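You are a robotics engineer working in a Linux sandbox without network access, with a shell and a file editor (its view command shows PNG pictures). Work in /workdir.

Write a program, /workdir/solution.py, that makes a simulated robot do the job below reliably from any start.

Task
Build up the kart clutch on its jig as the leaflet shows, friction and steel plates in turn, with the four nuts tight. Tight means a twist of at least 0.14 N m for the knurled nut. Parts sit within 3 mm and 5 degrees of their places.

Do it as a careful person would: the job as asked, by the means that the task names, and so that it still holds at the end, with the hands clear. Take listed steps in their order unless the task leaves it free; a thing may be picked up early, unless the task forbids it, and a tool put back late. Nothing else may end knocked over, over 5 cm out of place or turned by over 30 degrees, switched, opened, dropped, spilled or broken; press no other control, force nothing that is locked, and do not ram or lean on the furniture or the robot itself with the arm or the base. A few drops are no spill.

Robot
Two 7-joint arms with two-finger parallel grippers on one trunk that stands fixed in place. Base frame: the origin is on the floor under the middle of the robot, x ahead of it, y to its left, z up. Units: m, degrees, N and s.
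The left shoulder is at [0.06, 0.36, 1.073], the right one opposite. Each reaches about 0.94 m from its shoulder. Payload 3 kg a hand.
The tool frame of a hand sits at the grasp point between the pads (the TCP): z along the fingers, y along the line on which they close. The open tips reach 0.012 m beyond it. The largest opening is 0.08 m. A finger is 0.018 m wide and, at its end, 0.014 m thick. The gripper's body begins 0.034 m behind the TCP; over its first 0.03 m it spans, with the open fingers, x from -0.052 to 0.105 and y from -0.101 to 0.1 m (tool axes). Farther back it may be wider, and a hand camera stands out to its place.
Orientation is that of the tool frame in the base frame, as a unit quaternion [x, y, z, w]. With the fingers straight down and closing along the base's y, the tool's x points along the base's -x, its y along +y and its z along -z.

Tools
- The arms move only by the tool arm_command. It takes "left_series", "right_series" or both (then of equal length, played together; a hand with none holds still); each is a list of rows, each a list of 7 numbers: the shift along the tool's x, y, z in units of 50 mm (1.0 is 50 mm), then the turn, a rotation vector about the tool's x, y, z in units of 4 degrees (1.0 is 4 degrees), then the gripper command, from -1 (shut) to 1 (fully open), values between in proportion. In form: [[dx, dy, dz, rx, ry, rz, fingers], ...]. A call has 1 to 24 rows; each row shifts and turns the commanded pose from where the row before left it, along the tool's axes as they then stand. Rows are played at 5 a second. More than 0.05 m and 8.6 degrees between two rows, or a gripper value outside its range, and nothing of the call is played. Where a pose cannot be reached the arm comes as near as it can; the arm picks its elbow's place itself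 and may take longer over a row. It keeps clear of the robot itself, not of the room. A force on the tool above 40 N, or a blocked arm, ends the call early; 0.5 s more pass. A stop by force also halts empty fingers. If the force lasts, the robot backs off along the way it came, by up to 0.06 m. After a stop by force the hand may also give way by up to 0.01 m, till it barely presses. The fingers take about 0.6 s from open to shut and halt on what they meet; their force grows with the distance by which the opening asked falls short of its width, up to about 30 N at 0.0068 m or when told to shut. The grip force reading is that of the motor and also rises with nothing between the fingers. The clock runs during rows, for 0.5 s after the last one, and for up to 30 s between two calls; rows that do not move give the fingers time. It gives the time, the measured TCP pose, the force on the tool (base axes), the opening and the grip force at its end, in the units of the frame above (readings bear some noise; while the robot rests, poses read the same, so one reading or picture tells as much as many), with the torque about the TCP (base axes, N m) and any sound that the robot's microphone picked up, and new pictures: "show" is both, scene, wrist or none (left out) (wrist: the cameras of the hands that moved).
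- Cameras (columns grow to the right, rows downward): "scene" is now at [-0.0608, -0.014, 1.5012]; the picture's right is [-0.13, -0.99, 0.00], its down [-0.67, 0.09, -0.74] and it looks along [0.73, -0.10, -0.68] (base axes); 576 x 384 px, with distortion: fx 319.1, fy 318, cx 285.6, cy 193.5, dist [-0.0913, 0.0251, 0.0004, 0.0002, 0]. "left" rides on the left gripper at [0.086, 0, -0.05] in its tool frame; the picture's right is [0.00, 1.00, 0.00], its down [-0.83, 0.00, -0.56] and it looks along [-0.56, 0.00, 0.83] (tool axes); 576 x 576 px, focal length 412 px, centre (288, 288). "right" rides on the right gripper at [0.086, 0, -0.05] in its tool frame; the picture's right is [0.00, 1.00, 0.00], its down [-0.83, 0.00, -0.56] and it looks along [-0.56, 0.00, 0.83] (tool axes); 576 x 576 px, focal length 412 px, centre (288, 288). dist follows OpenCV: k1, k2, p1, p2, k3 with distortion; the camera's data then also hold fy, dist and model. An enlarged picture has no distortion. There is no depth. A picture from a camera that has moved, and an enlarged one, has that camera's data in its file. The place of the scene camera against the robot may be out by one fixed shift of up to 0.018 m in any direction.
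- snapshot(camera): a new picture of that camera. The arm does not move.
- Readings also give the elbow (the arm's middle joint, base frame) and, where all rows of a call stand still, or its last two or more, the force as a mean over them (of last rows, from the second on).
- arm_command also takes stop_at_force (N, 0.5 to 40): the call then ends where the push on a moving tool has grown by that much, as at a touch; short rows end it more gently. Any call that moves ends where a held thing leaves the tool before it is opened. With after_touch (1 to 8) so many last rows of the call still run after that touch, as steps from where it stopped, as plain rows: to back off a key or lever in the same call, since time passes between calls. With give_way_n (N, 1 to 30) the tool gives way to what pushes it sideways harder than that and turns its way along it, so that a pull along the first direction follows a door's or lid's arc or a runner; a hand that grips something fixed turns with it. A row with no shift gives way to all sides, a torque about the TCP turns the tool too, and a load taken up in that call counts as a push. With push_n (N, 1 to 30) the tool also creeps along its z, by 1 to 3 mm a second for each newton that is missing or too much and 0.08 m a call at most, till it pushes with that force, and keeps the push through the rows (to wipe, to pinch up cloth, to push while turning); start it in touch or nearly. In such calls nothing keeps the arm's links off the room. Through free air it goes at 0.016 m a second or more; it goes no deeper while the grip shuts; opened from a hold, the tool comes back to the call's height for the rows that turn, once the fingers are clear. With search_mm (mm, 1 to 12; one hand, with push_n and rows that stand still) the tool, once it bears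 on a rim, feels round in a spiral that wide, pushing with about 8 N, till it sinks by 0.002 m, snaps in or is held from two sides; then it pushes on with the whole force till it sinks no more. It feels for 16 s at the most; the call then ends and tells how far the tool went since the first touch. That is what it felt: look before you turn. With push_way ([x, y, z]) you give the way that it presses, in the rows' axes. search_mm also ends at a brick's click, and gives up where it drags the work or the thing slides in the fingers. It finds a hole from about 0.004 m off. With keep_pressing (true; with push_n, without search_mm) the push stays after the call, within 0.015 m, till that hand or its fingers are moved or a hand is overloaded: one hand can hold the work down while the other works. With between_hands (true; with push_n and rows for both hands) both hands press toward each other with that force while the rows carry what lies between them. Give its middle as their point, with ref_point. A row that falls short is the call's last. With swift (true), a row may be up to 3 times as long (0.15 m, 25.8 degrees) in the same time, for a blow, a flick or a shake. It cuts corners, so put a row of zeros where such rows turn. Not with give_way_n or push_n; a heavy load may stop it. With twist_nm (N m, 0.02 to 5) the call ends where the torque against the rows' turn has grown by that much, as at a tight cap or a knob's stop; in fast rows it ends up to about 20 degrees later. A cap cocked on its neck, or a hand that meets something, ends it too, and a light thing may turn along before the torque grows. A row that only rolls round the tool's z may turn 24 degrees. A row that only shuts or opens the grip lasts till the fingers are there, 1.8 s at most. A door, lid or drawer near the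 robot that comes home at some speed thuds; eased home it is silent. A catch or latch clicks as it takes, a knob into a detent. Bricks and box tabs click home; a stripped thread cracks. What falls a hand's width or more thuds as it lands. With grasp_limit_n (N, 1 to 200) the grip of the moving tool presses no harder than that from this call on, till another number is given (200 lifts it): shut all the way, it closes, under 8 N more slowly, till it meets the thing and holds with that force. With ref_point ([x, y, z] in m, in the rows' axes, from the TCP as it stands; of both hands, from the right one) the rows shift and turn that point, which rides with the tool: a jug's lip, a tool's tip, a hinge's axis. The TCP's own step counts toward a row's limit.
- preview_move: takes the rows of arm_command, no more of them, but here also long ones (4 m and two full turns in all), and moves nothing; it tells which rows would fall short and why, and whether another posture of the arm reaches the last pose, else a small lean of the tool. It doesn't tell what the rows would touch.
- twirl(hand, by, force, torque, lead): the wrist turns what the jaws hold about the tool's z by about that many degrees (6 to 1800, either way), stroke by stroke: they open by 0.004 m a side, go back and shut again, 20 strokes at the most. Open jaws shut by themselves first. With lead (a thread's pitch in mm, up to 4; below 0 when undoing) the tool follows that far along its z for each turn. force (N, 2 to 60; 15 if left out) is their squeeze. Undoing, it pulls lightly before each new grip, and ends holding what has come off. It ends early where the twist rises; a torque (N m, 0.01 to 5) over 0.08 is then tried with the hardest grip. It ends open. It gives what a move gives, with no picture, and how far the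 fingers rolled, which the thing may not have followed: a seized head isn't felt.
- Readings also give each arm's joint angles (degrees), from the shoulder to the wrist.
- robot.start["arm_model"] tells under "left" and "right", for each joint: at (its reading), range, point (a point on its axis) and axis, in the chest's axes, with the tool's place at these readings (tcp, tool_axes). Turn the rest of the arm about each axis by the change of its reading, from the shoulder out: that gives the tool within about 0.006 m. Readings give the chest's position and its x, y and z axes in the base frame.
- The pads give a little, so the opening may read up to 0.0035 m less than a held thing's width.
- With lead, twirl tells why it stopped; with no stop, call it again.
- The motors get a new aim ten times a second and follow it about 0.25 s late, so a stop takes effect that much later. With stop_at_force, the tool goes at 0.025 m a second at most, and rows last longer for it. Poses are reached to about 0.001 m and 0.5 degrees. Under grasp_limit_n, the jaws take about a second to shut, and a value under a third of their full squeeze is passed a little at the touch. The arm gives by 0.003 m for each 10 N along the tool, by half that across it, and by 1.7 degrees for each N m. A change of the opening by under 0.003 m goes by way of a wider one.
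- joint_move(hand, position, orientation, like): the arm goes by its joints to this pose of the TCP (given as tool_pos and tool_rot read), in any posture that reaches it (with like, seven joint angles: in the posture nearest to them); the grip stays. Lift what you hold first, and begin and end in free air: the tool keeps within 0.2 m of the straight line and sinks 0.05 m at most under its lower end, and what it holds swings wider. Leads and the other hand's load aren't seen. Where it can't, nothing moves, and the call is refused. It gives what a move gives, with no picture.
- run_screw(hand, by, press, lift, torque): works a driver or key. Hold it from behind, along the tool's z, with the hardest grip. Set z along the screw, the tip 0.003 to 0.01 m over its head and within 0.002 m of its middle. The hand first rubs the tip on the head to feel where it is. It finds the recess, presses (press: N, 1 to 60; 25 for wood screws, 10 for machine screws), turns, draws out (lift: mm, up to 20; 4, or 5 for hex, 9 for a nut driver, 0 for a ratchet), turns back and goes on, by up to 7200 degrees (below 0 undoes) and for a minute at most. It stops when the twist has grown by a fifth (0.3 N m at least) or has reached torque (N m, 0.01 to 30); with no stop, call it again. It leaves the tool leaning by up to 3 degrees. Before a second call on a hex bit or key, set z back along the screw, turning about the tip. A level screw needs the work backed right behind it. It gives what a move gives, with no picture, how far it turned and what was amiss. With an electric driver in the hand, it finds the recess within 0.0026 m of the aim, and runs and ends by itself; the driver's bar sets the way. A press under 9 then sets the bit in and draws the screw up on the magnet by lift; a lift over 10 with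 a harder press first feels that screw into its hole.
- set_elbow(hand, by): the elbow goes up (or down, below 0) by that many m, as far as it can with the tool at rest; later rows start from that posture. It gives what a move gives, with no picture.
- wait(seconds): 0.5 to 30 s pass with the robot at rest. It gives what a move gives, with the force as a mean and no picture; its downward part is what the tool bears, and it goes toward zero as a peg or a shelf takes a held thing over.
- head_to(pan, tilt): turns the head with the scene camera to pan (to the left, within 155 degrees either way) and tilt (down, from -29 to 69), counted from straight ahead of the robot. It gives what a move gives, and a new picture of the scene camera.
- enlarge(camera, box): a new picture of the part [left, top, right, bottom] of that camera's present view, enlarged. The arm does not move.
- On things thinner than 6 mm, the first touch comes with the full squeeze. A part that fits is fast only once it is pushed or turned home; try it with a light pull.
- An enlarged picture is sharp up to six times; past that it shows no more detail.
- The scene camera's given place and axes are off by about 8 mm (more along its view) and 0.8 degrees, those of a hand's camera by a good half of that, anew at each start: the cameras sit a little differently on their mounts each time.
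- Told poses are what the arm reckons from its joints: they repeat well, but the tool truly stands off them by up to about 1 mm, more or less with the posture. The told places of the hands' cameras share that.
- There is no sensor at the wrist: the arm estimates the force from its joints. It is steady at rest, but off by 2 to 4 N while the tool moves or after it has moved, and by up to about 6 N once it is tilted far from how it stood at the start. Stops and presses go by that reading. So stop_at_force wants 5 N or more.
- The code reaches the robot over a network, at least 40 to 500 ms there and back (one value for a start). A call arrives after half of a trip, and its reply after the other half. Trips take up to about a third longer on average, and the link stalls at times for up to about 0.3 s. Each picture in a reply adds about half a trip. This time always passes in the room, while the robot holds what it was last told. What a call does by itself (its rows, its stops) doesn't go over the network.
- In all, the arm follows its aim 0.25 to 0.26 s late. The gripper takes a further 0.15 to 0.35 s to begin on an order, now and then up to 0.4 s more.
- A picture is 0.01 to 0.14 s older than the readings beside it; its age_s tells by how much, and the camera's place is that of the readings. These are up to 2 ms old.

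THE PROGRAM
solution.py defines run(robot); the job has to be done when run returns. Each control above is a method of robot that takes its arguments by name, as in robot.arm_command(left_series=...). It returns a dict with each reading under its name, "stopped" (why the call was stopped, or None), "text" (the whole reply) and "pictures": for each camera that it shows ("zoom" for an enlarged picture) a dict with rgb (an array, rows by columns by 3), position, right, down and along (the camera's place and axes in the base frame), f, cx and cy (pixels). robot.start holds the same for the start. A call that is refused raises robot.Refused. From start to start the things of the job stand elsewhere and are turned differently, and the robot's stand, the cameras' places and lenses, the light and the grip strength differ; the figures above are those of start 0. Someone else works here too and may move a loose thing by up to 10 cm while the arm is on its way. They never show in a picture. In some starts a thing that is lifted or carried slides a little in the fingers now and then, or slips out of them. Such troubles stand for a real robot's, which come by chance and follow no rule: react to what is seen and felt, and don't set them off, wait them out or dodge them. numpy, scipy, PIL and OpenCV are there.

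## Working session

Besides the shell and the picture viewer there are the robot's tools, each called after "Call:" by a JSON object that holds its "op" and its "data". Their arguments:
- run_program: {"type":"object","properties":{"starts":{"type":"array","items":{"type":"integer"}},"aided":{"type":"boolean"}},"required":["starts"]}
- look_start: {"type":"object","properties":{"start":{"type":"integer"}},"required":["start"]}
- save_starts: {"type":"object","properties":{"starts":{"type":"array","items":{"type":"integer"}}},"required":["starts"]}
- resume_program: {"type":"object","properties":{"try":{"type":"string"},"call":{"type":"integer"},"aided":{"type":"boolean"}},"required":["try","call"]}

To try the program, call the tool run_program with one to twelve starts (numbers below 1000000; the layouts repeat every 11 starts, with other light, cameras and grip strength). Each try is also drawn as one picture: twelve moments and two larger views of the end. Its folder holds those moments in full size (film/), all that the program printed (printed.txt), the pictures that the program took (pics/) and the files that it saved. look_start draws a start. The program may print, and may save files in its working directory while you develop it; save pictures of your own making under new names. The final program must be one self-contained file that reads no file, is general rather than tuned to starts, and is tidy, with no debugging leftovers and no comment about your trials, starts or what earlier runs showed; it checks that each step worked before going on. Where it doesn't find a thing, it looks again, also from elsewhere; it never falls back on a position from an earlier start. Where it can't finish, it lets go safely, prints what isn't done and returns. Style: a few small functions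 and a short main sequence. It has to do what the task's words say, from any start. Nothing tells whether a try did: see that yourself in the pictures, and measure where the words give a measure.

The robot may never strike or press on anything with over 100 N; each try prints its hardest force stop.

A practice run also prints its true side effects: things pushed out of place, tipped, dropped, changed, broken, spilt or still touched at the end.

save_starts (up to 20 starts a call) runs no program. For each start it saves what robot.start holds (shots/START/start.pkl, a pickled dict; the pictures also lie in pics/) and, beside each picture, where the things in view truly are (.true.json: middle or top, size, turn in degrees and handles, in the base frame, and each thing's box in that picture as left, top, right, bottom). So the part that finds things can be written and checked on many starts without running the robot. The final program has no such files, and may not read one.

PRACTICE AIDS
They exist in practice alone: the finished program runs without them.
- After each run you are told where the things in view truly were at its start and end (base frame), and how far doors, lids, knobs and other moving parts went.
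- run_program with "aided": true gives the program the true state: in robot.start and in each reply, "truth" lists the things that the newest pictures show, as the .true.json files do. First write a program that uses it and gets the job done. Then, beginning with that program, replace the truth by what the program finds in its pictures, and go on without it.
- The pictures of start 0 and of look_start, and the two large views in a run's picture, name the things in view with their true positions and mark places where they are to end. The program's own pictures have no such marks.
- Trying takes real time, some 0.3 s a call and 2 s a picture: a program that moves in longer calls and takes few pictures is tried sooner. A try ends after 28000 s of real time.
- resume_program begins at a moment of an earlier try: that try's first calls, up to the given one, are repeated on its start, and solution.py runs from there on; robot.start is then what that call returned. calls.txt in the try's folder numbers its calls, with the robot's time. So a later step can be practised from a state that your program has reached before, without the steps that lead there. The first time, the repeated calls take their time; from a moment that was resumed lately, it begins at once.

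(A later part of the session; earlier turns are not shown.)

```bash
cd /workdir; wc -l src/*.py; cat dev/mk.sh; cat dev/head.py; cat src/a_geometry.py src/b_shapes.py
```

```text
  112 src/a_geometry.py
  151 src/b_shapes.py
  335 src/c_vision.py
  157 src/d_arm.py
  208 src/e_bench.py
  257 src/f_handling.py
   66 src/g_nuts.py
  172 src/h_main.py
 1458 total
#!/bin/bash
# usage: mk.sh tail.py [checkpoint.pkl]
cd /workdir; cat src/*.py dev/head.py "$1" > solution.py
if [ -n "$2" ]; then echo "STATE='$(base64 -w0 $2)'" >> solution.py; python3 -c "import pickle;print('resume at call',pickle.load(open('$2','rb'))['calls'])"; fi
python3 -m py_compile solution.py && date
import pickle, time, base64
np.set_printoptions(precision=2, suppress=True, linewidth=200)
T0=time.time(); CALLS=[0]; KEPT=[0]; CLOCK=[0]; TRUTH=[None]; LOG=[None]
def note(*a):
    print(f'[{CALLS[0]} {CLOCK[0]:.0f}s w{time.time()-T0:.0f}]',*[round(float(x),2) if isinstance(x,(float,np.floating)) else x for x in a], flush=True, file=LOG[0] or LOG.__setitem__(0,open('log.txt','w')) or LOG[0])
def desc(t): return f'{t.shape.name} {t.pose[:3,3].round(2)} yaw {yaw_of(t.pose):.1f} tilt {tilt_of(t.pose):.1f} q {t.score:.2f}'
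def truth(arm,shape,near=None):
    t=TRUTH[0]
    if not t: return ''
    t=t['things'] if isinstance(t,dict) else t
    c=[x for x in t if x['name']==shape.name]
    if not c: return 'T?'
    x=min(c,key=lambda x:np.linalg.norm(np.array(x['centre'])*1000-(near or arm).pose[:3,3]))
    return f"T{[round(v*1000) for v in x['centre'][:2]+x['foot_top_z']]} y{x['yaw']} t{x['tilt']}"
def keep_survey(b,seen):
    if len(b.stands): pickle.dump(dict(views=[freeze(v) for v in b.views],seen=[pack(t) for t,v in seen],truth=TRUTH[0]),open(f's{CALLS[0]:04d}_{len(seen)}.pkl','wb'))
def keep(view,things,**extra):
    im=np.clip(view.rgb*1.3,0,255).astype(np.uint8)
    for t in things:
        e=edges_in_view(view,t.shape,t.pose)
        for u in view.project(carry(t.pose,e[:,:3])):
            if np.abs(u).max()<2000: cv2.circle(im,tuple(int(round(x)) for x in u*16),16,(255,0,255),-1,cv2.LINE_AA,4)
    KEPT[0]+=1
    cv2.imwrite(f'k{CALLS[0]:04d}_{KEPT[0]:03d}.jpg',im[...,::-1])
    pickle.dump(dict(told=view.told,camera=view.camera,rgb=view.rgb,f=view.focal,centre=view.centre,things=[pack(t) for t in things],
                     blind=[pack(t) for t in view.blind[1:]],tool=view.blind[0].pose if view.blind else None,gap=LASTGAP[0],truth=TRUTH[0],**extra),open(f'k{CALLS[0]:04d}_{KEPT[0]:03d}.pkl','wb'))
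LASTGAP=[None]
class Counted:
    def __init__(s,r): s._r=r; s.start=r.start; s.Refused=r.Refused
    def __getattr__(s,n):
        f=getattr(s._r,n)
        def g(**k):
            CALLS[0]+=1
            r=f(**k)
            CLOCK[0]=r.get('clock',CLOCK[0]); TRUTH[0]=r.get('truth') or TRUTH[0]
            if 'right_grip_width' in r: LASTGAP[0]=(r['left_grip_width']*1000,r['right_grip_width']*1000)
            t=r.get('text','')
            for w in ('out of reach','thud','crack','click','posture'):
                if w in t: note('TEXT',n,t[max(0,t.index(w)-100):t.index(w)+100].replace('\n',' | ')); break
            return r
        return g
def pack(t): return (t.shape.name,t.pose,t.score)
def unpack(p):
    return Thing([v for v in globals().values() if isinstance(v,Shape) and v.name==p[0]][0],p[1],p[2])
def freeze(v):
    if isinstance(v,Thing): return ('Thing',pack(v))
    if isinstance(v,View): return ('View',dict(told=v.told,camera=v.camera,png=cv2.imencode('.jpg',v.rgb,[1,92])[1],f=v.focal,centre=v.centre))
    if isinstance(v,list): return [freeze(x) for x in v]
    return v
def thaw(v):
    if isinstance(v,tuple) and len(v)==2 and isinstance(v[0],str) and v[0]=='Thing': return unpack(v[1])
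    if isinstance(v,tuple) and len(v)==2 and isinstance(v[0],str) and v[0]=='View': return review(dict(v[1],rgb=cv2.imdecode(v[1]['png'],1)))
    if isinstance(v,list): return [thaw(x) for x in v]
    return v
def checkpoint(b,name,**extra):
    st=dict(calls=CALLS[0],extra=extra,bench={k:freeze(v) for k,v in vars(b).items() if k not in('left','right','robot')},
            arms={s:{k:freeze(v) for k,v in vars(getattr(b,s)).items() if k not in('robot','reply')} for s in('left','right')})
    pickle.dump(st,open(f'ck_{name}.pkl','wb')); note('CK',name)
def restore(robot,cls):
    st=pickle.loads(base64.b64decode(STATE)); CALLS[0]=st['calls']
    b=cls.__new__(cls); vars(b).update({k:thaw(v) for k,v in st['bench'].items()}); b.robot=robot
    for s in('left','right'):
        a=Arm.__new__(Arm); vars(a).update({k:thaw(v) for k,v in st['arms'][s].items()}); a.robot=robot; a.reply=robot.start; setattr(b,s,a)
    return b,st['extra']
def review(d):
    t=d['told']
    return View(dict(right=t[:3,0],down=t[:3,1],along=t[:3,2],position=t[:3,3]/1000,rgb=d['rgb'],f=d['f'],cx=d['centre'][0]+.5,cy=d['centre'][1]+.5),inverse(t)@d['camera'])
"""Builds up the kart clutch on its jig, part by part, in the order of the leaflet.

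The hand cameras are first calibrated on the jig's label. Each part is then found by fitting a
model of its edges to the pictures: on the bench, in the fingers and at last in its seat.
Lengths are in mm and angles in degrees. Poses are 4 x 4 matrices in the robot's base frame.
"""
import itertools
from dataclasses import dataclass, field

import cv2
import numpy as np
from scipy.optimize import least_squares
from scipy.spatial.transform import Rotation


class Setback(Exception):
    """A step did not work out."""


class Missing(Exception):
    """A step cannot be done, however often it is tried."""


# ---------------------------------------------------------------- geometry

def pose(at=(0, 0, 0), turn=(0, 0, 0)):
    """The pose at a point, turned by a rotation vector."""
    matrix = np.eye(4)
    matrix[:3, :3] = Rotation.from_rotvec(np.array(turn, float), degrees=True).as_matrix()
    matrix[:3, 3] = at
    return matrix


def level(at, yaw=0.0):
    return pose(at, (0, 0, yaw))


def shifted(frame, by):
    return pose(by) @ frame


def raised(frame, by):
    return shifted(frame, (0, 0, by))


def spun(frame, angle):
    """A pose turned about its own z axis."""
    return frame @ level((0, 0, 0), angle)


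def tipped(frame, turn, height):
    """A pose turned by a rotation vector in its own axes, about the point at that height on its z axis."""
    return frame @ pose((0, 0, height), turn) @ pose((0, 0, -height))


def nudged(frame, change):
    """A pose shifted by change[:3] and turned about its own origin by change[3:], in base axes."""
    return pose(frame[:3, 3] + change[:3], change[3:]) @ shifted(frame, -frame[:3, 3])


def carry(frame, points):
    """Points given in a frame, in the axes of its parent."""
    return np.asarray(points, float) @ frame[:3, :3].T + frame[:3, 3]


def inverse(frame):
    return np.linalg.inv(frame)


def turn_of(frame):
    return Rotation.from_matrix(frame[:3, :3]).as_rotvec(degrees=True)


def yaw_of(frame):
    return np.degrees(np.arctan2(frame[1, 0] - frame[0, 1], frame[0, 0] + frame[1, 1]))


def tilt_of(frame):
    return np.degrees(np.arccos(np.clip(frame[2, 2], -1, 1)))


def bearing_of(vector):
    return np.degrees(np.arctan2(vector[1], vector[0]))


def heading(angle):
    return np.array([np.cos(np.radians(angle)), np.sin(np.radians(angle)), 0.0])


def wrap(angle, period=360.0):
    return (angle + period / 2) % period - period / 2


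def apart(a, b):
    """The level distance between two poses."""
    return np.linalg.norm(a[:2, 3] - b[:2, 3])


def grid(*axes):
    return np.stack(np.meshgrid(*axes, indexing="ij"), -1).reshape(-1, len(axes))


def span(half, step):
    count = int(np.ceil(half / step - 1e-9))
    return np.arange(-count, count + 1) * step


def lattice(reach, step):
    """Shifts within a reach along x, y and z."""
    return grid(*(span(half, step) for half in reach))


# ---------------------------------------------------------------- the parts

def ring(radius, z, at=(0, 0), count=None):
    """Points of a level circle, each with its tangent."""
    angle = np.linspace(0, 2 * np.pi, count or int(np.clip(3 * radius, 24, 96)), endpoint=False)
    cos, sin, zero = np.cos(angle), np.sin(angle), 0 * angle
    return np.stack([at[0] + radius * cos, at[1] + radius * sin, z + zero, -sin, cos, zero], 1)


def outline(corners, count=3):
    """Points along the straight lines from corner to corner, each with its tangent."""
    corners, share = np.array(corners, float), (np.arange(count)[:, None] + 1) / (count + 1)
    return np.vstack([np.hstack([a + share * (b - a), np.tile((b - a) / np.linalg.norm(b - a), (count, 1))])
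                      for a, b in zip(corners, corners[1:])])


def around(edges, count, first=0.0):
    """Edges repeated at equal angles round the z axis."""
    turns = [level((0, 0, 0), first + 360 * k / count) for k in range(count)]
    return np.vstack([np.hstack([carry(turn, edges[:, :3]), carry(turn, edges[:, 3:])]) for turn in turns])


def tube(inner, outer, bottom, top, at=(0, 0)):
    """The signed distance from an upright tube, as a function of points."""
    def distance(points):
        radius = np.hypot(points[..., 0] - at[0], points[..., 1] - at[1])
        across = np.maximum(radius - outer, inner - radius if inner else -np.inf)
        return np.maximum(across, np.maximum(bottom - points[..., 2], points[..., 2] - top))
    return distance


def block(low, high):
    """The signed distance from a box, as a function of points."""
    low, high = np.array(low, float), np.array(high, float)
    return lambda points: np.maximum(low - points, points - high).max(-1)


@dataclass(eq=False)
class Shape:
    """A kind of part, with the origin in the middle of its underside."""
    name: str
    radius: float
    height: float
    edges: list
    solids: list
    rods: list = field(default_factory=list)  # upright cylinders whose sides show: x, y, radius, bottom, top
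    period: float = 0.0                       # the turn after which it looks the same; 0 if round
    stand: float = 0.0                        # how far over the bench it is laid out
    colour: str = "grey"
    face: list = field(default_factory=list)  # circles that show this colour: radius, height
    waist: float = 0.0                        # the height at which its widest part begins
    topples: float = 0.0                      # its tilt when it has fallen over; 0 if it does not
    spins: tuple = ()                         # turns to try with a round part, for the sake of its knurl

    def distance(self, points):
        return np.min([solid(points) for solid in self.solids], 0)

    def resting(self, at, yaw, tilt):
        """Its pose with the middle over a point of a surface, and its top leaning toward `yaw`."""
        cos, sin, _ = heading(tilt)
        drop = self.radius * sin + (self.height / 2 - self.waist) * cos
        return tipped(level(np.add(at, (0, 0, drop - self.height / 2)), yaw), (0, tilt, 0), self.height / 2)


@dataclass(eq=False)
class Thing:
    shape: Shape
    pose: np.ndarray
    score: float = 1.0

    @property
    def middle(self):
        return carry(self.pose, (0, 0, self.shape.height / 2))

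    def distance(self, points):
        return self.shape.distance(carry(inverse(self.pose), points))

    def matches(self, other):
        return self.shape is other.shape and apart(self.pose, other.pose) < 4


def square(half, z, count=5):
    return around(outline([(half, -half, z), (half, half, z)], count), 4)


POSTS = [tuple(27.5 * heading(45 + 90 * k)[:2]) for k in range(4)]
LABEL = np.array([[-6.6, -45, 0], [-6.6, 45, 0], [6.6, -45, 0], [6.6, 45, 0]])
LABEL_ON_JIG = np.array([-59.0, 0, 10.5])

SHAFT = Shape("shaft", 8, 53.4, [square(4.0, 53.4), square(5.8, 50.8)], [tube(0, 4, 43, 53)])
STUD = Shape("stud", 3, 103, [ring(2.2, 103)], [tube(0, 2.8, 86, 102.4)], rods=[(0, 0, 3, 96, 101.5)])
JIG = Shape("jig", 100, 53.4, [ring(20.7, 22), ring(21.7, 21), *SHAFT.edges],
            [block((-70, -70, 0), (70, 70, 10)), tube(0, 21.5, 10, 22), tube(0, 7.8, 22, 43), tube(0, 4, 43, 53)],
            rods=[(0, 0, 8, 24, 41)], period=90)
SLEEVE = Shape("bronze sleeve", 12.5, 18,
               [ring(9.4, 18), ring(11.75, 18), ring(8.7, 17.3), ring(12.45, 17.3), ring(12.45, 0.7)],
               [tube(8.9, 12.3, 0, 17.4)], rods=[(0, 0, 12.45, 2, 16)], colour="yellow", face=[(10.6, 18)],
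               topples=90)
BASKET = Shape("clutch basket", 63, 47,
               [ring(13.2, 15.3), ring(61.6, 15), ring(61.6, 9.5),
                around(outline([(59.2, -14.1, 47), (60.9, 0, 47), (59.2, 14.1, 47)], 4), 8, 22.5),
                around(outline([(56.8, -13.6, 47), (58.4, 0, 47), (56.8, 13.6, 47)], 4), 8, 22.5),
                around(outline([(54.7, -14.5, 42), (54.7, -14.5, 16), (56.6, 0, 15.3), (54.7, 14.5, 16),
                                (54.7, 14.5, 42)], 3), 8, 22.5)],
               [tube(13.3, 61.2, 0, 15), tube(57, 61, 15, 46.5)], period=45, face=[(35, 15.3)])
WASHER = Shape("thrust washer", 18, 3,
               [ring(9.4, 3), ring(17.3, 3), ring(8.7, 2.3), ring(17.95, 2.3), ring(8.7, 0.5), ring(17.95, 0.5)],
               [tube(8.9, 17.7, 0.7, 2.4)], stand=9, face=[(13.4, 3)])
HUB = Shape("clutch hub", 54, 60,
            [ring(54, 4), ring(54, 0), ring(13, 18), ring(32.2, 17.4), square(6.15, 18),
             around(outline([(35, -7.2, 18), (36.7, -7.6, 18), (37.7, 0, 18), (36.7, 7.6, 18), (35, 7.2, 18)], 2), 8)]
            + [ring(2.2, 60, at, 12) for at in POSTS],
            [tube(0, 53.7, 0, 3.8), tube(32.4, 36.5, 0, 17.5), tube(8, 12.8, 0, 17.8)]
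            + [tube(0, 4.8, 0, 43, at) for at in POSTS] + [tube(0, 2.8, 0, 59.5, at) for at in POSTS],
            rods=[(*at, 5, 20, 42) for at in POSTS] + [(*at, 3, 47, 58) for at in POSTS], period=90, face=[(46, 4)])
FRICTION = Shape("friction plate", 61, 3.4,
                 [ring(40.2, 2.8), ring(41, 3.2), ring(54.3, 3.2),
                  around(outline([(55, -6.1, 2.8), (60.5, -6.1, 2.8), (60.5, 6.1, 2.8), (55, 6.1, 2.8)]), 8),
                  around(outline([(42, -1.2, 3.2), (53, -1.2, 3.2)]), 16),
                  around(outline([(42, 1.2, 3.2), (53, 1.2, 3.2)]), 16)],
                 [tube(40.4, 54.6, 0, 2.7)], period=45, stand=12, colour="brown", face=[(47.5, 3.2)])
STEEL = Shape("steel plate", 54, 2.2,
              [ring(54, 2.2), around(outline([(38.3, -8.8, 2.2), (39.3, 0, 2.2), (38.3, 8.8, 2.2)]), 8),
               around(outline([(39, -3.6, 2.2), (35, -3.6, 2.2), (35, 3.6, 2.2), (39, 3.6, 2.2)], 4), 8, 22.5)],
              [tube(39.5, 53.8, 0, 2.1)], period=45, stand=12, face=[(47, 2.2)])
PUSHER = Shape("pusher", 11, 20,
               [ring(10.95, 12), ring(10.95, 8), ring(4.0, 20), ring(4.8, 19.2), ring(4.8, 12)],
               [tube(0, 10.7, 8, 11.8), tube(0, 4.6, 0, 19.3)], rods=[(0, 0, 4.8, 13, 19)], stand=8, face=[(8, 12), (2, 20)],
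               waist=8, topples=50)
BEARING = Shape("release bearing", 13, 8,
                [ring(5.8, 8), ring(8.1, 8), ring(10.3, 8), ring(12.3, 8), ring(5.05, 7.3)],
                [tube(5.3, 12.7, 0, 7.4)], face=[(9.2, 8)], topples=90)
PRESSURE = Shape("pressure plate", 54, 16,
                 [ring(54, 5), ring(54, 0), ring(8.6, 16), ring(7.8, 15.2), ring(16.2, 16), ring(17, 15.2)]
                 + [ring(5.6, 5, at) for at in POSTS],
                 [tube(17, 53.7, 0, 4.8), tube(8, 16.8, 0, 15.3)], period=90, stand=12, colour="red", face=[(44, 5)])
SPRING = Shape("clutch spring", 8.5, 28,
               [ring(6.6, 28), ring(7.9, 28), ring(5.9, 27.3), ring(8.4, 27.3), ring(8.4, 0.8)],
               [tube(6.2, 8.2, 0, 27.3)], colour="blue", face=[(7.2, 28)], topples=90)
NUT = Shape("knurled nut", 11, 11,
            [ring(2.88, 11)] + [around(ring(radius, z, count=1), 24, first) for radius, first in ((11, 0), (10.35, 7.5))
                                for z in (0, 11)],
            [tube(3.1, 10.2, 0, 10.8)], rods=[(0, 0, 10.97, 1, 10)], colour="yellow", face=[(6.8, 11)], topples=90,
            spins=(0, -2, 2, -5, 5, 7.5))
RAILS = Shape("rails", 80, 12, [], [block((-75, y - 4, 0), (75, y + 4, 12)) for y in (-30, 30)])
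STAND = Shape("stand", 25, 16, [], [tube(0, 25, 0, 16)])

KIT = {SLEEVE: 1, BASKET: 1, WASHER: 1, HUB: 1, FRICTION: 3, STEEL: 2, PUSHER: 1, BEARING: 1,
       PRESSURE: 1, SPRING: 4, NUT: 4}
```

```bash
cd /workdir; cat src/c_vision.py src/d_arm.py
```

```text
# ---------------------------------------------------------------- seeing

class View:
    """A picture with the pose of its camera. `blind` lists what may hide things in it."""
    BINS = 12

    def __init__(self, picture, mount=np.eye(4), blind=()):
        self.told = np.eye(4)
        self.told[:3] = np.column_stack([picture["right"], picture["down"], picture["along"],
                                         1000 * np.array(picture["position"])])
        self.camera = self.told @ mount
        self.rgb, self.focal, self.blind = picture["rgb"], picture["f"], list(blind)
        self.centre = np.array([picture["cx"], picture["cy"]]) - 0.5
        smooth = cv2.GaussianBlur(np.sqrt(self.rgb.astype(np.float32) + 5), (0, 0), 1.0)
        self.slope = [cv2.Sobel(smooth, -1, dx, 1 - dx) / 8 for dx in (1, 0)]
        self.grain = 4 * np.median(np.sqrt((self.slope[0] ** 2 + self.slope[1] ** 2).sum(-1))) + 0.02
        self._maps = {}

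    @property
    def eye(self):
        return self.camera[:3, 3]

    def project(self, points):
        local = (points - self.eye) @ self.camera[:3, :3]
        return local[..., :2] / np.maximum(local[..., 2:], 1) * self.focal + self.centre

    def on_level(self, pixels, z):
        """Where the rays through pixels meet the level z."""
        plane = (np.asarray(pixels, float) - self.centre) / self.focal
        rays = np.concatenate([plane, np.ones_like(plane[..., :1])], -1) @ self.camera[:3, :3].T
        return self.eye + rays * (z - self.eye[2]) / np.minimum(rays[..., 2:], -1e-3)

    def inside(self, pixels):
        return ((pixels > 3) & (pixels < np.array(self.rgb.shape[1::-1]) - 4)).all(-1)

    def scale(self, point):
        """Pixels to the mm at a point."""
        return self.focal / max((point - self.eye) @ self.camera[:3, 2], 1)

    def across(self, pixels, normals):
        """How clearly an edge runs through each pixel, square to its normal: 0 to 1."""
        dx, dy = (sample(slope, pixels) for slope in self.slope)
        nx, ny = normals[..., :1], normals[..., 1:]
        clear = np.linalg.norm(dx * nx + dy * ny, axis=-1) - 0.7 * np.linalg.norm(dx * ny - dy * nx, axis=-1)
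        clear = np.maximum(clear, 0)
        return clear / (clear + self.grain)

    def edge_maps(self, slack):
        """For each direction, how clear an edge there is within `slack` pixels: 0 to 255."""
        slack = int(round(slack))
        if slack not in self._maps:
            if 0 not in self._maps:
                dx, dy = self.slope
                xx, xy, yy = (dx * dx).sum(-1), (dx * dy).sum(-1), (dy * dy).sum(-1)
                maps = []
                for cos, sin, _ in (heading(180 * k / self.BINS).astype(np.float32) for k in range(self.BINS)):
                    power = np.clip(cos * cos * xx + 2 * cos * sin * xy + sin * sin * yy, 0, xx + yy)
                    clear = np.maximum(np.sqrt(power) - 1.5 * np.sqrt(xx + yy - power), 0)
                    maps.append((255 * clear / (clear + self.grain)).astype(np.uint8))
                self._maps[0] = np.array(maps)
            disc = cv2.getStructuringElement(cv2.MORPH_ELLIPSE, (2 * slack + 1,) * 2)
            self._maps[slack] = np.array([cv2.blur(cv2.dilate(m, disc), (slack + 1 | 1,) * 2) for m in self._maps[0]])
        return self._maps[slack]


def sample(image, pixels):
    rows = pixels.reshape(len(pixels), -1, 2).astype(np.float32)
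    values = cv2.remap(image, rows[..., 0], rows[..., 1], cv2.INTER_LINEAR)
    return values.reshape(pixels.shape[:-1] + image.shape[2:])


def unhidden(view, shape, where, points):
    """Those of a part's points, given in its own frame, that nothing hides."""
    way = carry(inverse(where), view.eye) - points[:, :3]
    way /= np.linalg.norm(way, axis=1, keepdims=True)
    rays = points[:, None, :3] + way[:, None] * np.r_[1:12:1.0, 12:90:2.0, 90:170:6.0][:, None]
    hidden = (shape.distance(rays) < 0).any(1)
    for thing in view.blind:
        hidden |= (thing.distance(carry(where, rays)) < 0).any(1)
    return points[~hidden]


def edges_in_view(view, shape, where):
    """The edge points that show of a part at a pose, with the outlines of its rods."""
    eye, edges = carry(inverse(where), view.eye), list(shape.edges)
    for x, y, radius, bottom, top in shape.rods:
        offset = eye[:2] - (x, y)
        graze = np.degrees(np.arccos(radius / max(np.linalg.norm(offset), radius)))
        for side in (-1, 1):
            foot = np.array([x, y, 0]) + radius * heading(bearing_of(offset) + side * graze)
            edges.append(outline([foot + (0, 0, bottom), foot + (0, 0, top)], 8))
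    return unhidden(view, shape, where, np.vstack(edges))


def trace(view, edges, where):
    """The pixels of edge points and the normals of the edges in the picture."""
    pixels = view.project(carry(where, edges[:, :3]))
    way = view.project(carry(where, edges[:, :3] + 0.1 * edges[:, 3:])) - pixels
    return pixels, way[:, ::-1] * (1, -1) / (np.linalg.norm(way, axis=1, keepdims=True) + 1e-9)


def match(view, edges, where, shifts, step):
    """How well the edges show with the part at `where` moved by each of the shifts."""
    maps = view.edge_maps(0.6 * step * view.scale(where[:3, 3]))
    normals = trace(view, edges, where)[1]
    bins = np.round(np.arctan2(normals[:, 1], normals[:, 0]) / np.pi * view.BINS).astype(int) % view.BINS
    pixels = view.project(carry(where, edges[:, :3]) + shifts[:, None])
    seen = view.inside(pixels)
    column, row = np.moveaxis(np.where(seen[..., None], pixels + 0.5, 0).astype(int), -1, 0)
    return (maps[bins, row, column] * seen).sum(1) / 255 / np.maximum(seen.sum(1), 0.6 * len(edges))


def search(view, shape, starts, shifts, step):
    """The best of the start poses, each moved by each of the shifts, which lie about `step` apart."""
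    best, best_score = starts[0], -1
    for start in starts:
        edges = edges_in_view(view, shape, start)
        if len(edges) > 10:
            scores = match(view, edges[::1 + len(edges) // 250], start, shifts, step)
            if scores.max() > best_score:
                best, best_score = shifted(start, shifts[scores.argmax()]), scores.max()
    return best


def edge_offsets(view, edges, where, reach):
    """For each edge point: its normal, how far along that the nearest edge lies, and how clear it is."""
    pixels, normals = trace(view, edges, where)
    steps = span(reach + 1, 0.5)
    clear = view.across(pixels[:, None] + steps[:, None] * normals[:, None], normals[:, None])
    left, middle, right = clear[:, :-2], clear[:, 1:-1], clear[:, 2:]
    peaks = middle * (middle >= left) * (middle > right) * np.exp(-0.5 * (steps[1:-1] / (0.7 * reach)) ** 2)
    pick = np.arange(len(edges)), peaks.argmax(1)
    fine = 0.25 * (left[pick] - right[pick]) / np.minimum(left[pick] - 2 * middle[pick] + right[pick], -1e-6)
    weight = middle[pick] * (peaks[pick] > 0) * view.inside(pixels)
    return normals, steps[1:-1][pick[1]] + np.clip(fine, -0.5, 0.5), weight


def refine(views, shape, where, give, prior=None, start=0.8):
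    """Fits a pose to the edges in the views. `give` is how far each of its six numbers may leave the prior."""
    prior = where if prior is None else prior
    stiffness = np.diag(1 / np.maximum(give, 1e-3) ** 2)
    for reach in start * np.array([1, 0.7, 0.5, 0.35, 0.3, 0.3]):
        spin = max(shape.spins, key=lambda angle: quality(views[0], shape, spun(where, angle)), default=0)
        where, prior = spun(where, spin), spun(prior, spin)
        off = np.r_[where[:3, 3] - prior[:3, 3], turn_of(where @ inverse(prior))]
        normal, right = stiffness.copy(), -stiffness @ off
        for view in views:
            edges, scale = edges_in_view(view, shape, where), view.scale(where[:3, 3])
            if len(edges) < 10:
                continue
            pixel_reach = max(reach * scale, 1.5)
            normals, offsets, weight = edge_offsets(view, edges, where, pixel_reach)
            here = view.project(carry(where, edges[:, :3]))
            slopes = np.stack([((view.project(carry(nudged(where, 0.01 * unit), edges[:, :3])) - here)
                                * normals).sum(1) / 0.01 for unit in np.eye(6)], 1)
            weight = weight ** 2 / (1 + (2 * offsets / pixel_reach) ** 2) ** 2 / max(0.3 * scale, 1) ** 2
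            normal += slopes.T @ (slopes * weight[:, None])
            right += slopes.T @ (offsets * weight)
        where = nudged(where, np.linalg.solve(normal, right))
    return Thing(shape, where, np.mean([quality(view, shape, where) for view in views]))


def quality(view, shape, where):
    """How much better the part's edges show at this pose than they would by chance: about 0 to 1."""
    edges = edges_in_view(view, shape, where)
    if len(edges) < 10:
        return 0.0
    pixels, normals = trace(view, edges, where)
    seen, slack = view.inside(pixels), max(0.2 * view.scale(where[:3, 3]), 0.6)
    near = pixels[:, None] + np.linspace(-slack, slack, 5)[:, None] * normals[:, None]
    clear = view.across(near, normals[:, None]).max(1)
    return float((clear * seen).sum() / max(seen.sum(), 0.6 * len(edges), 30))


def colour_mask(rgb, colour):
    red, green, blue = np.moveaxis(rgb.astype(np.float32) + 1, -1, 0)
    warm = (red > 1.25 * blue) & (red > 0.95 * green)
    bench = (2 * green > 1.12 * (red + blue)) & (green > red)
    return {"blue": (blue > 1.25 * red) & (blue > 1.1 * green), "red": red > 2.2 * green,
            "yellow": warm & (red < 2.0 * green) & (green > 1.3 * blue), "brown": warm & (red > 1.2 * green),
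            "grey": (np.maximum(red, blue) < 1.45 * np.minimum(red, blue)) & ~bench, "bench": bench}[colour]


def colour_share(view, colour, places, circles):
    """How much of the level circles (radius, height) round each of the places shows that colour."""
    points = np.vstack([ring(*circle, count=12)[:, :3] for circle in circles])
    pixels = view.project(np.reshape(places, (-1, 1, 3)) + points)
    return (colour_mask(sample(view.rgb, pixels), colour) & view.inside(pixels)).mean(1)


def coloured_circles(shape, where):
    """Level circles round the middle of a part, on which its colour shows."""
    if tilt_of(where) > 40:
        return [(min(shape.radius, shape.height) / 3, 0)]
    return [(radius, z - shape.height / 2) for radius, z in shape.face]


def shows_colour(view, thing):
    """Whether a part has the colour of its kind."""
    shape = thing.shape
    if tilt_of(thing.pose) > 40:
        return colour_share(view, shape.colour, thing.middle, coloured_circles(shape, thing.pose))[0] > 0.4
    face = unhidden(view, shape, thing.pose, np.vstack([ring(*circle, count=50) for circle in shape.face]))
    pixels = view.project(carry(thing.pose, face[:, :3]))
    return len(face) > 2 and colour_mask(sample(view.rgb, pixels), shape.colour).mean() > 0.6


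def search_step(shape):
    return 0.06 * shape.radius ** 0.8 + 0.4


def locate(view, shape, guess, reach):
    """The part within `reach` of the guess, at the same height and tilt but at any turn about its axis."""
    step, angles = search_step(shape), np.arange(0, shape.period or 1, 3.0)
    found = search(view, shape, [spun(guess, angle) for angle in angles[::len(angles) // 3 + 1]],
                   lattice((reach, reach, 0), step), step)
    found = search(view, shape, [spun(found, angle) for angle in angles], lattice((2 * step, 2 * step, 0), step / 2), step / 2)
    return refine([view], shape, found, (9, 9, 0, 0, 0, 9 * bool(shape.period)), start=step)


def pin_down(view, thing, eye):
    """The whole pose of a part that has been seen from `eye`, at whatever distance and tilt it lies there."""
    shape, fits = thing.shape, []

    def climb(where, tilt, step, toward, depth):
        ray = (toward - where[:3, 3]) / np.linalg.norm(toward - where[:3, 3])
        shifts = lattice((3 * step, 3 * step, 0), step)[:, None] + span(depth, depth / 6)[:, None] * ray
        starts = [tipped(where, tilt * heading(way), shape.height / 2) for way in range(0, 360, 45) if tilt]
        return search(view, shape, [where, *starts], shifts.reshape(-1, 3), step)

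    for tilt in (0, 10, 20):
        where = climb(thing.pose, tilt, 1.5 * search_step(shape), eye, 18)
        for finer in (6, 3):
            where = climb(where, finer, search_step(shape) * finer / 6, view.eye, 1.5 * finer)
        where = locate(view, shape, where, 1).pose if shape.period else where
        fits.append(refine([view], shape, where, (3, 3, 3, 5, 5, 5), start=search_step(shape)))
    best = max(fits, key=lambda fit: fit.score)
    if tilt_of(best.pose) < 2:
        best.pose = level(best.pose[:3, 3], yaw_of(best.pose))
    return best


def spot(view, shape, rests, jig=None):
    """The parts of one kind that may be on the bench, or also on the jig, in one of the resting poses."""
    step, found = 1.5 * search_step(shape), []
    circles, middle = coloured_circles(shape, rests[0]), Thing(shape, rests[0]).middle
    corners = view.on_level(grid([0, view.rgb.shape[1]], [0, view.rgb.shape[0]]), middle[2])[:, :2]
    low, high = np.maximum(corners.min(0), view.eye[:2] - 520), np.minimum(corners.max(0), view.eye[:2] + 520)
    for tile in grid(np.arange(low[0], high[0] + 35, 70), np.arange(low[1], high[1] + 35, 70), [0]):
        shifts = tile + lattice((35, 35, 0), step)
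        colour = colour_share(view, shape.colour, middle + shifts, circles)
        shifts, colour = shifts[colour > 0.45], colour[colour > 0.45]
        if len(shifts):
            near = colour_share(view, "bench", rests[0][:3, 3] + shifts, [(shape.radius + 22, 0)]) > 0.2
            if jig:
                near |= np.linalg.norm((shifts - jig.pose[:3, 3])[:, :2], axis=1) < 90
            for start in [shifted(rest, tile) for rest in rests if near.any()]:
                edges = edges_in_view(view, shape, start)
                if len(edges) > 10:
                    scores = match(view, edges[::1 + len(edges) // 90], start, shifts[near] - tile, step) * (0.3 + colour[near])
                    found += [Thing(shape, shifted(start, shifts[near][k] - tile), scores[k]) for k in np.argsort(-scores)[:30]]
    things = []
    for thing in sorted(found, key=lambda thing: -thing.score):
        if thing.score > 0.35 and all(np.linalg.norm(thing.middle - other.middle) > 1.3 * shape.radius for other in things):
            things.append(thing)

    def settle(guess):
        fits = [locate(view, shape, guess, 1.5 * step), refine([view], shape, guess, (9, 9, 0, 0, 0, 0), start=step)]
        for fit in fits:
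            fit.score *= 0.4 + 0.6 * colour_share(view, shape.colour, fit.middle, circles)[0]
        return max(fits, key=lambda fit: fit.score)

    return [settle(thing.pose) for thing in things[:KIT[shape] + 2]]


def rails_under(view, plate):
    """The wooden rails on which a plate lies."""
    bars = grid(span(66, 2), (-30, 30), [0])
    frames = [level(plate.pose[:3, 3], yaw) for yaw in range(0, 180, 2)]
    bare = [colour_mask(sample(view.rgb, view.project(carry(frame, bars))), "bench").mean() for frame in frames]
    return Thing(RAILS, raised(frames[np.argmin(bare)], -RAILS.height))


def label_corners(view, z):
    """The corner pixels of the jig's yellow label, in the order of LABEL, and its rough pose; or None."""
    red, green, blue = np.moveaxis(view.rgb.astype(np.float32), -1, 0)
    mask = (green > 1.45 * blue + 8) & (red > 0.92 * green) & (red < 1.4 * green)
    for contour in cv2.findContours(mask.astype(np.uint8), cv2.RETR_EXTERNAL, cv2.CHAIN_APPROX_NONE)[0]:
        if len(contour) < 60 or not view.inside(contour[:, 0]).all():
            continue
        box = cv2.minAreaRect(view.on_level(contour[:, 0], z)[:, :2].astype(np.float32))
        if abs(max(box[1]) - 90) < 12 and abs(min(box[1]) - 13.5) < 5:
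            loop = np.c_[cv2.boxPoints(box), np.full(4, z)]
            long = max(np.diff(loop[:3], axis=0), key=np.linalg.norm)
            axes = level(loop.mean(0), wrap(bearing_of(long) - 90, 180))
            order = np.argsort((carry(inverse(axes), loop)[:, :2] > 0) @ (2, 1))
            return sharpen_corners(view, view.project(loop))[order], axes
    return None


def sharpen_corners(view, corners):
    """Moves the sides of a bright four-sided patch onto its edges."""
    bright = cv2.GaussianBlur(view.rgb[..., :2].astype(np.float32).sum(-1), (0, 0), 0.7)
    for reach in (5, 3, 2):
        sides, steps = [], span(reach, 0.25)
        for a, b in zip(corners, np.roll(corners, -1, 0)):
            inward = (b - a)[::-1] * (1, -1) / np.linalg.norm(b - a)
            inward *= np.sign((corners.mean(0) - a) @ inward)
            points = a + (b - a) * np.linspace(0.15, 0.85, 40)[:, None]
            rise = np.gradient(sample(bright, points[:, None] + steps[:, None] * inward), axis=1)
            rise = np.maximum(rise - 0.5 * rise.max(1, keepdims=True), 0) + 1e-9
            points += (rise @ steps / rise.sum(1))[:, None] * inward
            dx, dy, x, y = cv2.fitLine(points.astype(np.float32), cv2.DIST_HUBER, 0.3, 0.01, 0.01).ravel().astype(float)
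            sides.append(np.cross((x, y, 1), (x + dx, y + dy, 1)))
        crossings = np.cross(np.roll(sides, 1, 0), sides)
        corners = crossings[:, :2] / crossings[:, 2:]
    return corners


def solve_mount(sightings, label, doubt):
    """How the camera truly sits on its mount, the label's pose (known to `doubt` mm) and each sighting's misfit."""
    def misfit(x):
        corners, rows = carry(level(x[6:9], x[9]), LABEL), []
        for view, pixels in sightings:
            local = carry(inverse(view.told @ pose(x[:3], x[3:6])), corners)
            rows.append((local[:, :2] - (pixels - view.centre) / view.focal * local[:, 2:]).ravel())
        return np.array(rows)

    def cost(x):
        return np.r_[misfit(x).ravel() / 0.15, x[:3] / 5, x[3:6] / 0.8, (x[6:9] - label[:3, 3]) / doubt]

    x = least_squares(cost, np.r_[np.zeros(6), label[:3, 3], yaw_of(label)], loss="soft_l1").x
    return pose(x[:3], x[3:6]), level(x[6:9], x[9]), np.sqrt((misfit(x) ** 2).mean(1))


# ---------------------------------------------------------------- the arms

DOWN = pose(turn=(0, 180, 0))
TIP = 12.0            # how far the fingertips reach beyond the TCP
FINGER = 14.0         # the thickness of a fingertip
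STRETCH = 712.0       # the longest distance from shoulder to wrist that is asked of an arm
PARKED = [-16, -17, 0, 141, 0, 56, -16]  # joint angles


def tool_pose(at, yaw, lean=0.0):
    """Fingers down at `at`, with the camera looking along `yaw` and the fingers leaning that way."""
    return level(at, yaw) @ pose(turn=(0, -lean, 0)) @ DOWN


def hand_boxes(gap):
    """Fingers, body, camera and housing as boxes in the tool frame."""
    boxes = [((-21, -101, -64), (21, 101, -34)), ((-31, -101, -100), (31, 101, -64)),
             ((-53, -18, -75), (-25, 18, -34)), ((70, -16, -75), (105, 16, -36))]
    for side in (-1, 1):
        for half_width, inner, outer, back, front in ((9, 0, FINGER, -7, TIP), (10, 7, 20, -20, -7), (11, 7, 27, -34, -20)):
            near, far = sorted(side * (gap / 2 + np.array([inner, outer])))
            boxes.append(((-half_width, near, back), (half_width, far, front)))
    return boxes


def hand_points(gap):
    return np.vstack([grid(*(np.linspace(a, b, 2 + int((b - a) / 5)) for a, b in zip(low[:2], high[:2])), [high[2]])
                      for low, high in hand_boxes(gap)])


def hand_depth(tool):
    """How far the open hand reaches below its TCP."""
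    return -(hand_points(80) @ tool[2, :3]).min()


class Arm:
    def __init__(self, robot, side):
        self.robot, self.side, self.reply = robot, side, robot.start
        self.sign = 1 if side == "left" else -1
        shoulder = robot.start["arm_model"][side]["point"][0]
        self.shoulder = 1000 * (np.array(shoulder) + robot.start["chest position"])
        whole = View(robot.start["pictures"][side])
        self.camera, self.focal, self.pixels = inverse(self.pose) @ whole.told, whole.focal, len(whole.rgb)
        self.mount = np.eye(4)
        self.asked_gap = 80.0

    def reading(self, name):
        return np.array(self.reply[f"{self.side}_{name}"], float)

    @property
    def pose(self):
        return pose(1000 * self.reading("tool_pos"), Rotation.from_quat(self.reading("tool_rot")).as_rotvec(degrees=True))

    @property
    def gap(self):
        return 1000 * float(self.reading("grip_width"))

    @property
    def force(self):
        return self.reading("wrist_force")

    def azimuth(self, point):
        return bearing_of(point - self.shoulder)

    def wrist_turn(self, tool):
        """The tool's yaw, counted from the middle of the range of the last joint."""
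        return wrap(yaw_of(tool @ DOWN) - self.azimuth(tool[:3, 3]) + 47 * self.sign)

    def slack(self, tool):
        """How much further the arm could stretch at this pose."""
        offset = carry(tool, (0, 0, -207)) - self.shoulder
        along = offset @ tool[:3, 2]
        return STRETCH - np.hypot(along, np.sqrt(offset @ offset - along ** 2) - 88)

    def reaches(self, tool):
        return self.slack(tool) >= 0 and abs(self.wrist_turn(tool)) < 150

    def path(self, goal, speed):
        """Poses from here to the goal, one for each row, with the wrist turning the way that it can."""
        ends = []
        for tool in (self.pose, goal):
            yaw = self.wrist_turn(tool) + self.azimuth(tool[:3, 3]) - 47 * self.sign
            ends.append(np.r_[tool[:3, 3], turn_of(tool @ DOWN @ level((0, 0, 0), -yaw))[:2], yaw])
        change = ends[1] - ends[0]
        rows = max(np.linalg.norm(change[:3]) / (speed / 5), np.linalg.norm(change[3:]) / min(7.8, speed / 12))
        steps = [0.4, 0.8] + [1.0] * int(np.ceil(rows - 2.4)) + [0.8, 0.4] if rows > 2 else [1.0] * int(rows + 1)
        stages = ends[0] + np.outer(np.r_[0, np.cumsum(steps)] / sum(steps), change)
        return [pose(s[:3], (*s[3:5], 0)) @ level((0, 0, 0), s[5]) @ DOWN for s in stages]

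    def play(self, poses, gaps=None, **options):
        """Goes through the poses, one for each row after the first. Tells whether a stop that was asked for came."""
        gaps = np.clip(gaps or [self.asked_gap] * (len(poses) - 1), 0, 80).tolist()
        steps = [inverse(a) @ b for a, b in zip(poses, poses[1:])]
        rows = [[*(step[:3, 3] / 50).tolist(), *(turn_of(step) / 4).tolist(), gap / 40 - 1] for step, gap in zip(steps, gaps)]
        self.asked_gap = gaps[-1]
        for first in range(0, len(rows), 24):
            self.reply = self.robot.arm_command(**{f"{self.side}_series": rows[first:first + 24]}, **options)
            why = self.reply["stopped"]
            if why and ("left the tool" in why or not options.keys() - {"swift"}):
                raise Setback(f"the {self.side} arm was {why}")
            if why:
                return True
        return False

    def move(self, goal, speed=230.0, settle=0, **options):
        """Goes straight to the goal at `speed` mm/s. Tells whether a stop that was asked for came."""
        stopped = self.play(self.path(goal, speed) + [goal] * settle, **options)
        if not stopped and np.linalg.norm(self.pose[:3, 3] - goal[:3, 3]) > 15:
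            raise Setback(f"the {self.side} arm fell short")
        return stopped

    def feel(self, goal):
        """Goes gently toward the goal, as far as it can without pushing."""
        return self.move(goal, settle=2, stop_at_force=6)

    def line_up(self, goal):
        """Goes gently to the goal, and comes again from a little higher if the tool ends beside it."""
        for tries_left in (2, 1, 0):
            if self.feel(goal) or apart(self.pose, goal) < 0.7 or not tries_left:
                return
            note("line up", self.pose[:3, 3] - goal[:3, 3])
            self.move(raised(goal, 4), 60)

    def take_posture(self, angles):
        """Brings the joints near to these angles, with the tool where it is."""
        self.reply = self.robot.joint_move(hand=self.side, position=self.reading("tool_pos").tolist(),
                                           orientation=self.reading("tool_rot").tolist(), like=angles)

    def set_gap(self, gap):
        self.play([self.pose] * 2, [gap])

    def look(self, at=None, size=0.0, blind=()):
        """A picture of the hand's camera: the whole view, or one enlarged to `size` mm round a point."""
        fingers = Shape("fingers", 0, 0, [], [block(*box) for box in hand_boxes(self.gap)[4:]])
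        if at is None:
            picture = self.robot.snapshot(camera=self.side)["pictures"][self.side]
        else:
            local = carry(inverse(self.pose @ self.camera @ self.mount), at)
            zoom, limit = self.focal / max(local[2], 30), self.pixels
            half = int(np.clip(zoom * size / 2, limit / 12, limit / 2))
            u, v = np.clip(zoom * local[:2] + limit / 2, half, limit - half).astype(int).tolist()
            picture = self.robot.enlarge(camera=self.side, box=[u - half, v - half, u + half, v + half])["pictures"]["zoom"]
        return View(picture, self.mount, [Thing(fingers, self.pose), *blind])

    def close_up(self, thing, margin, blind=()):
        return self.look(thing.middle, 2.3 * thing.shape.radius + thing.shape.height / 2 + margin, blind)

    def viewpoint(self, at, yaw, lean, distance, aside=0.0):
        """A pose in reach that shows a point from at least that distance, `aside` degrees over the picture's middle."""
        turn = tool_pose((0, 0, 0), self.azimuth(at) + yaw, lean)
        for extra in range(0, 400, 10):
            tool = shifted(turn, at - carry(turn @ self.camera @ pose(turn=(aside, 0, 0)), (0, 0, distance + extra)))
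            if self.reaches(tool):
                return tool
        return None
```

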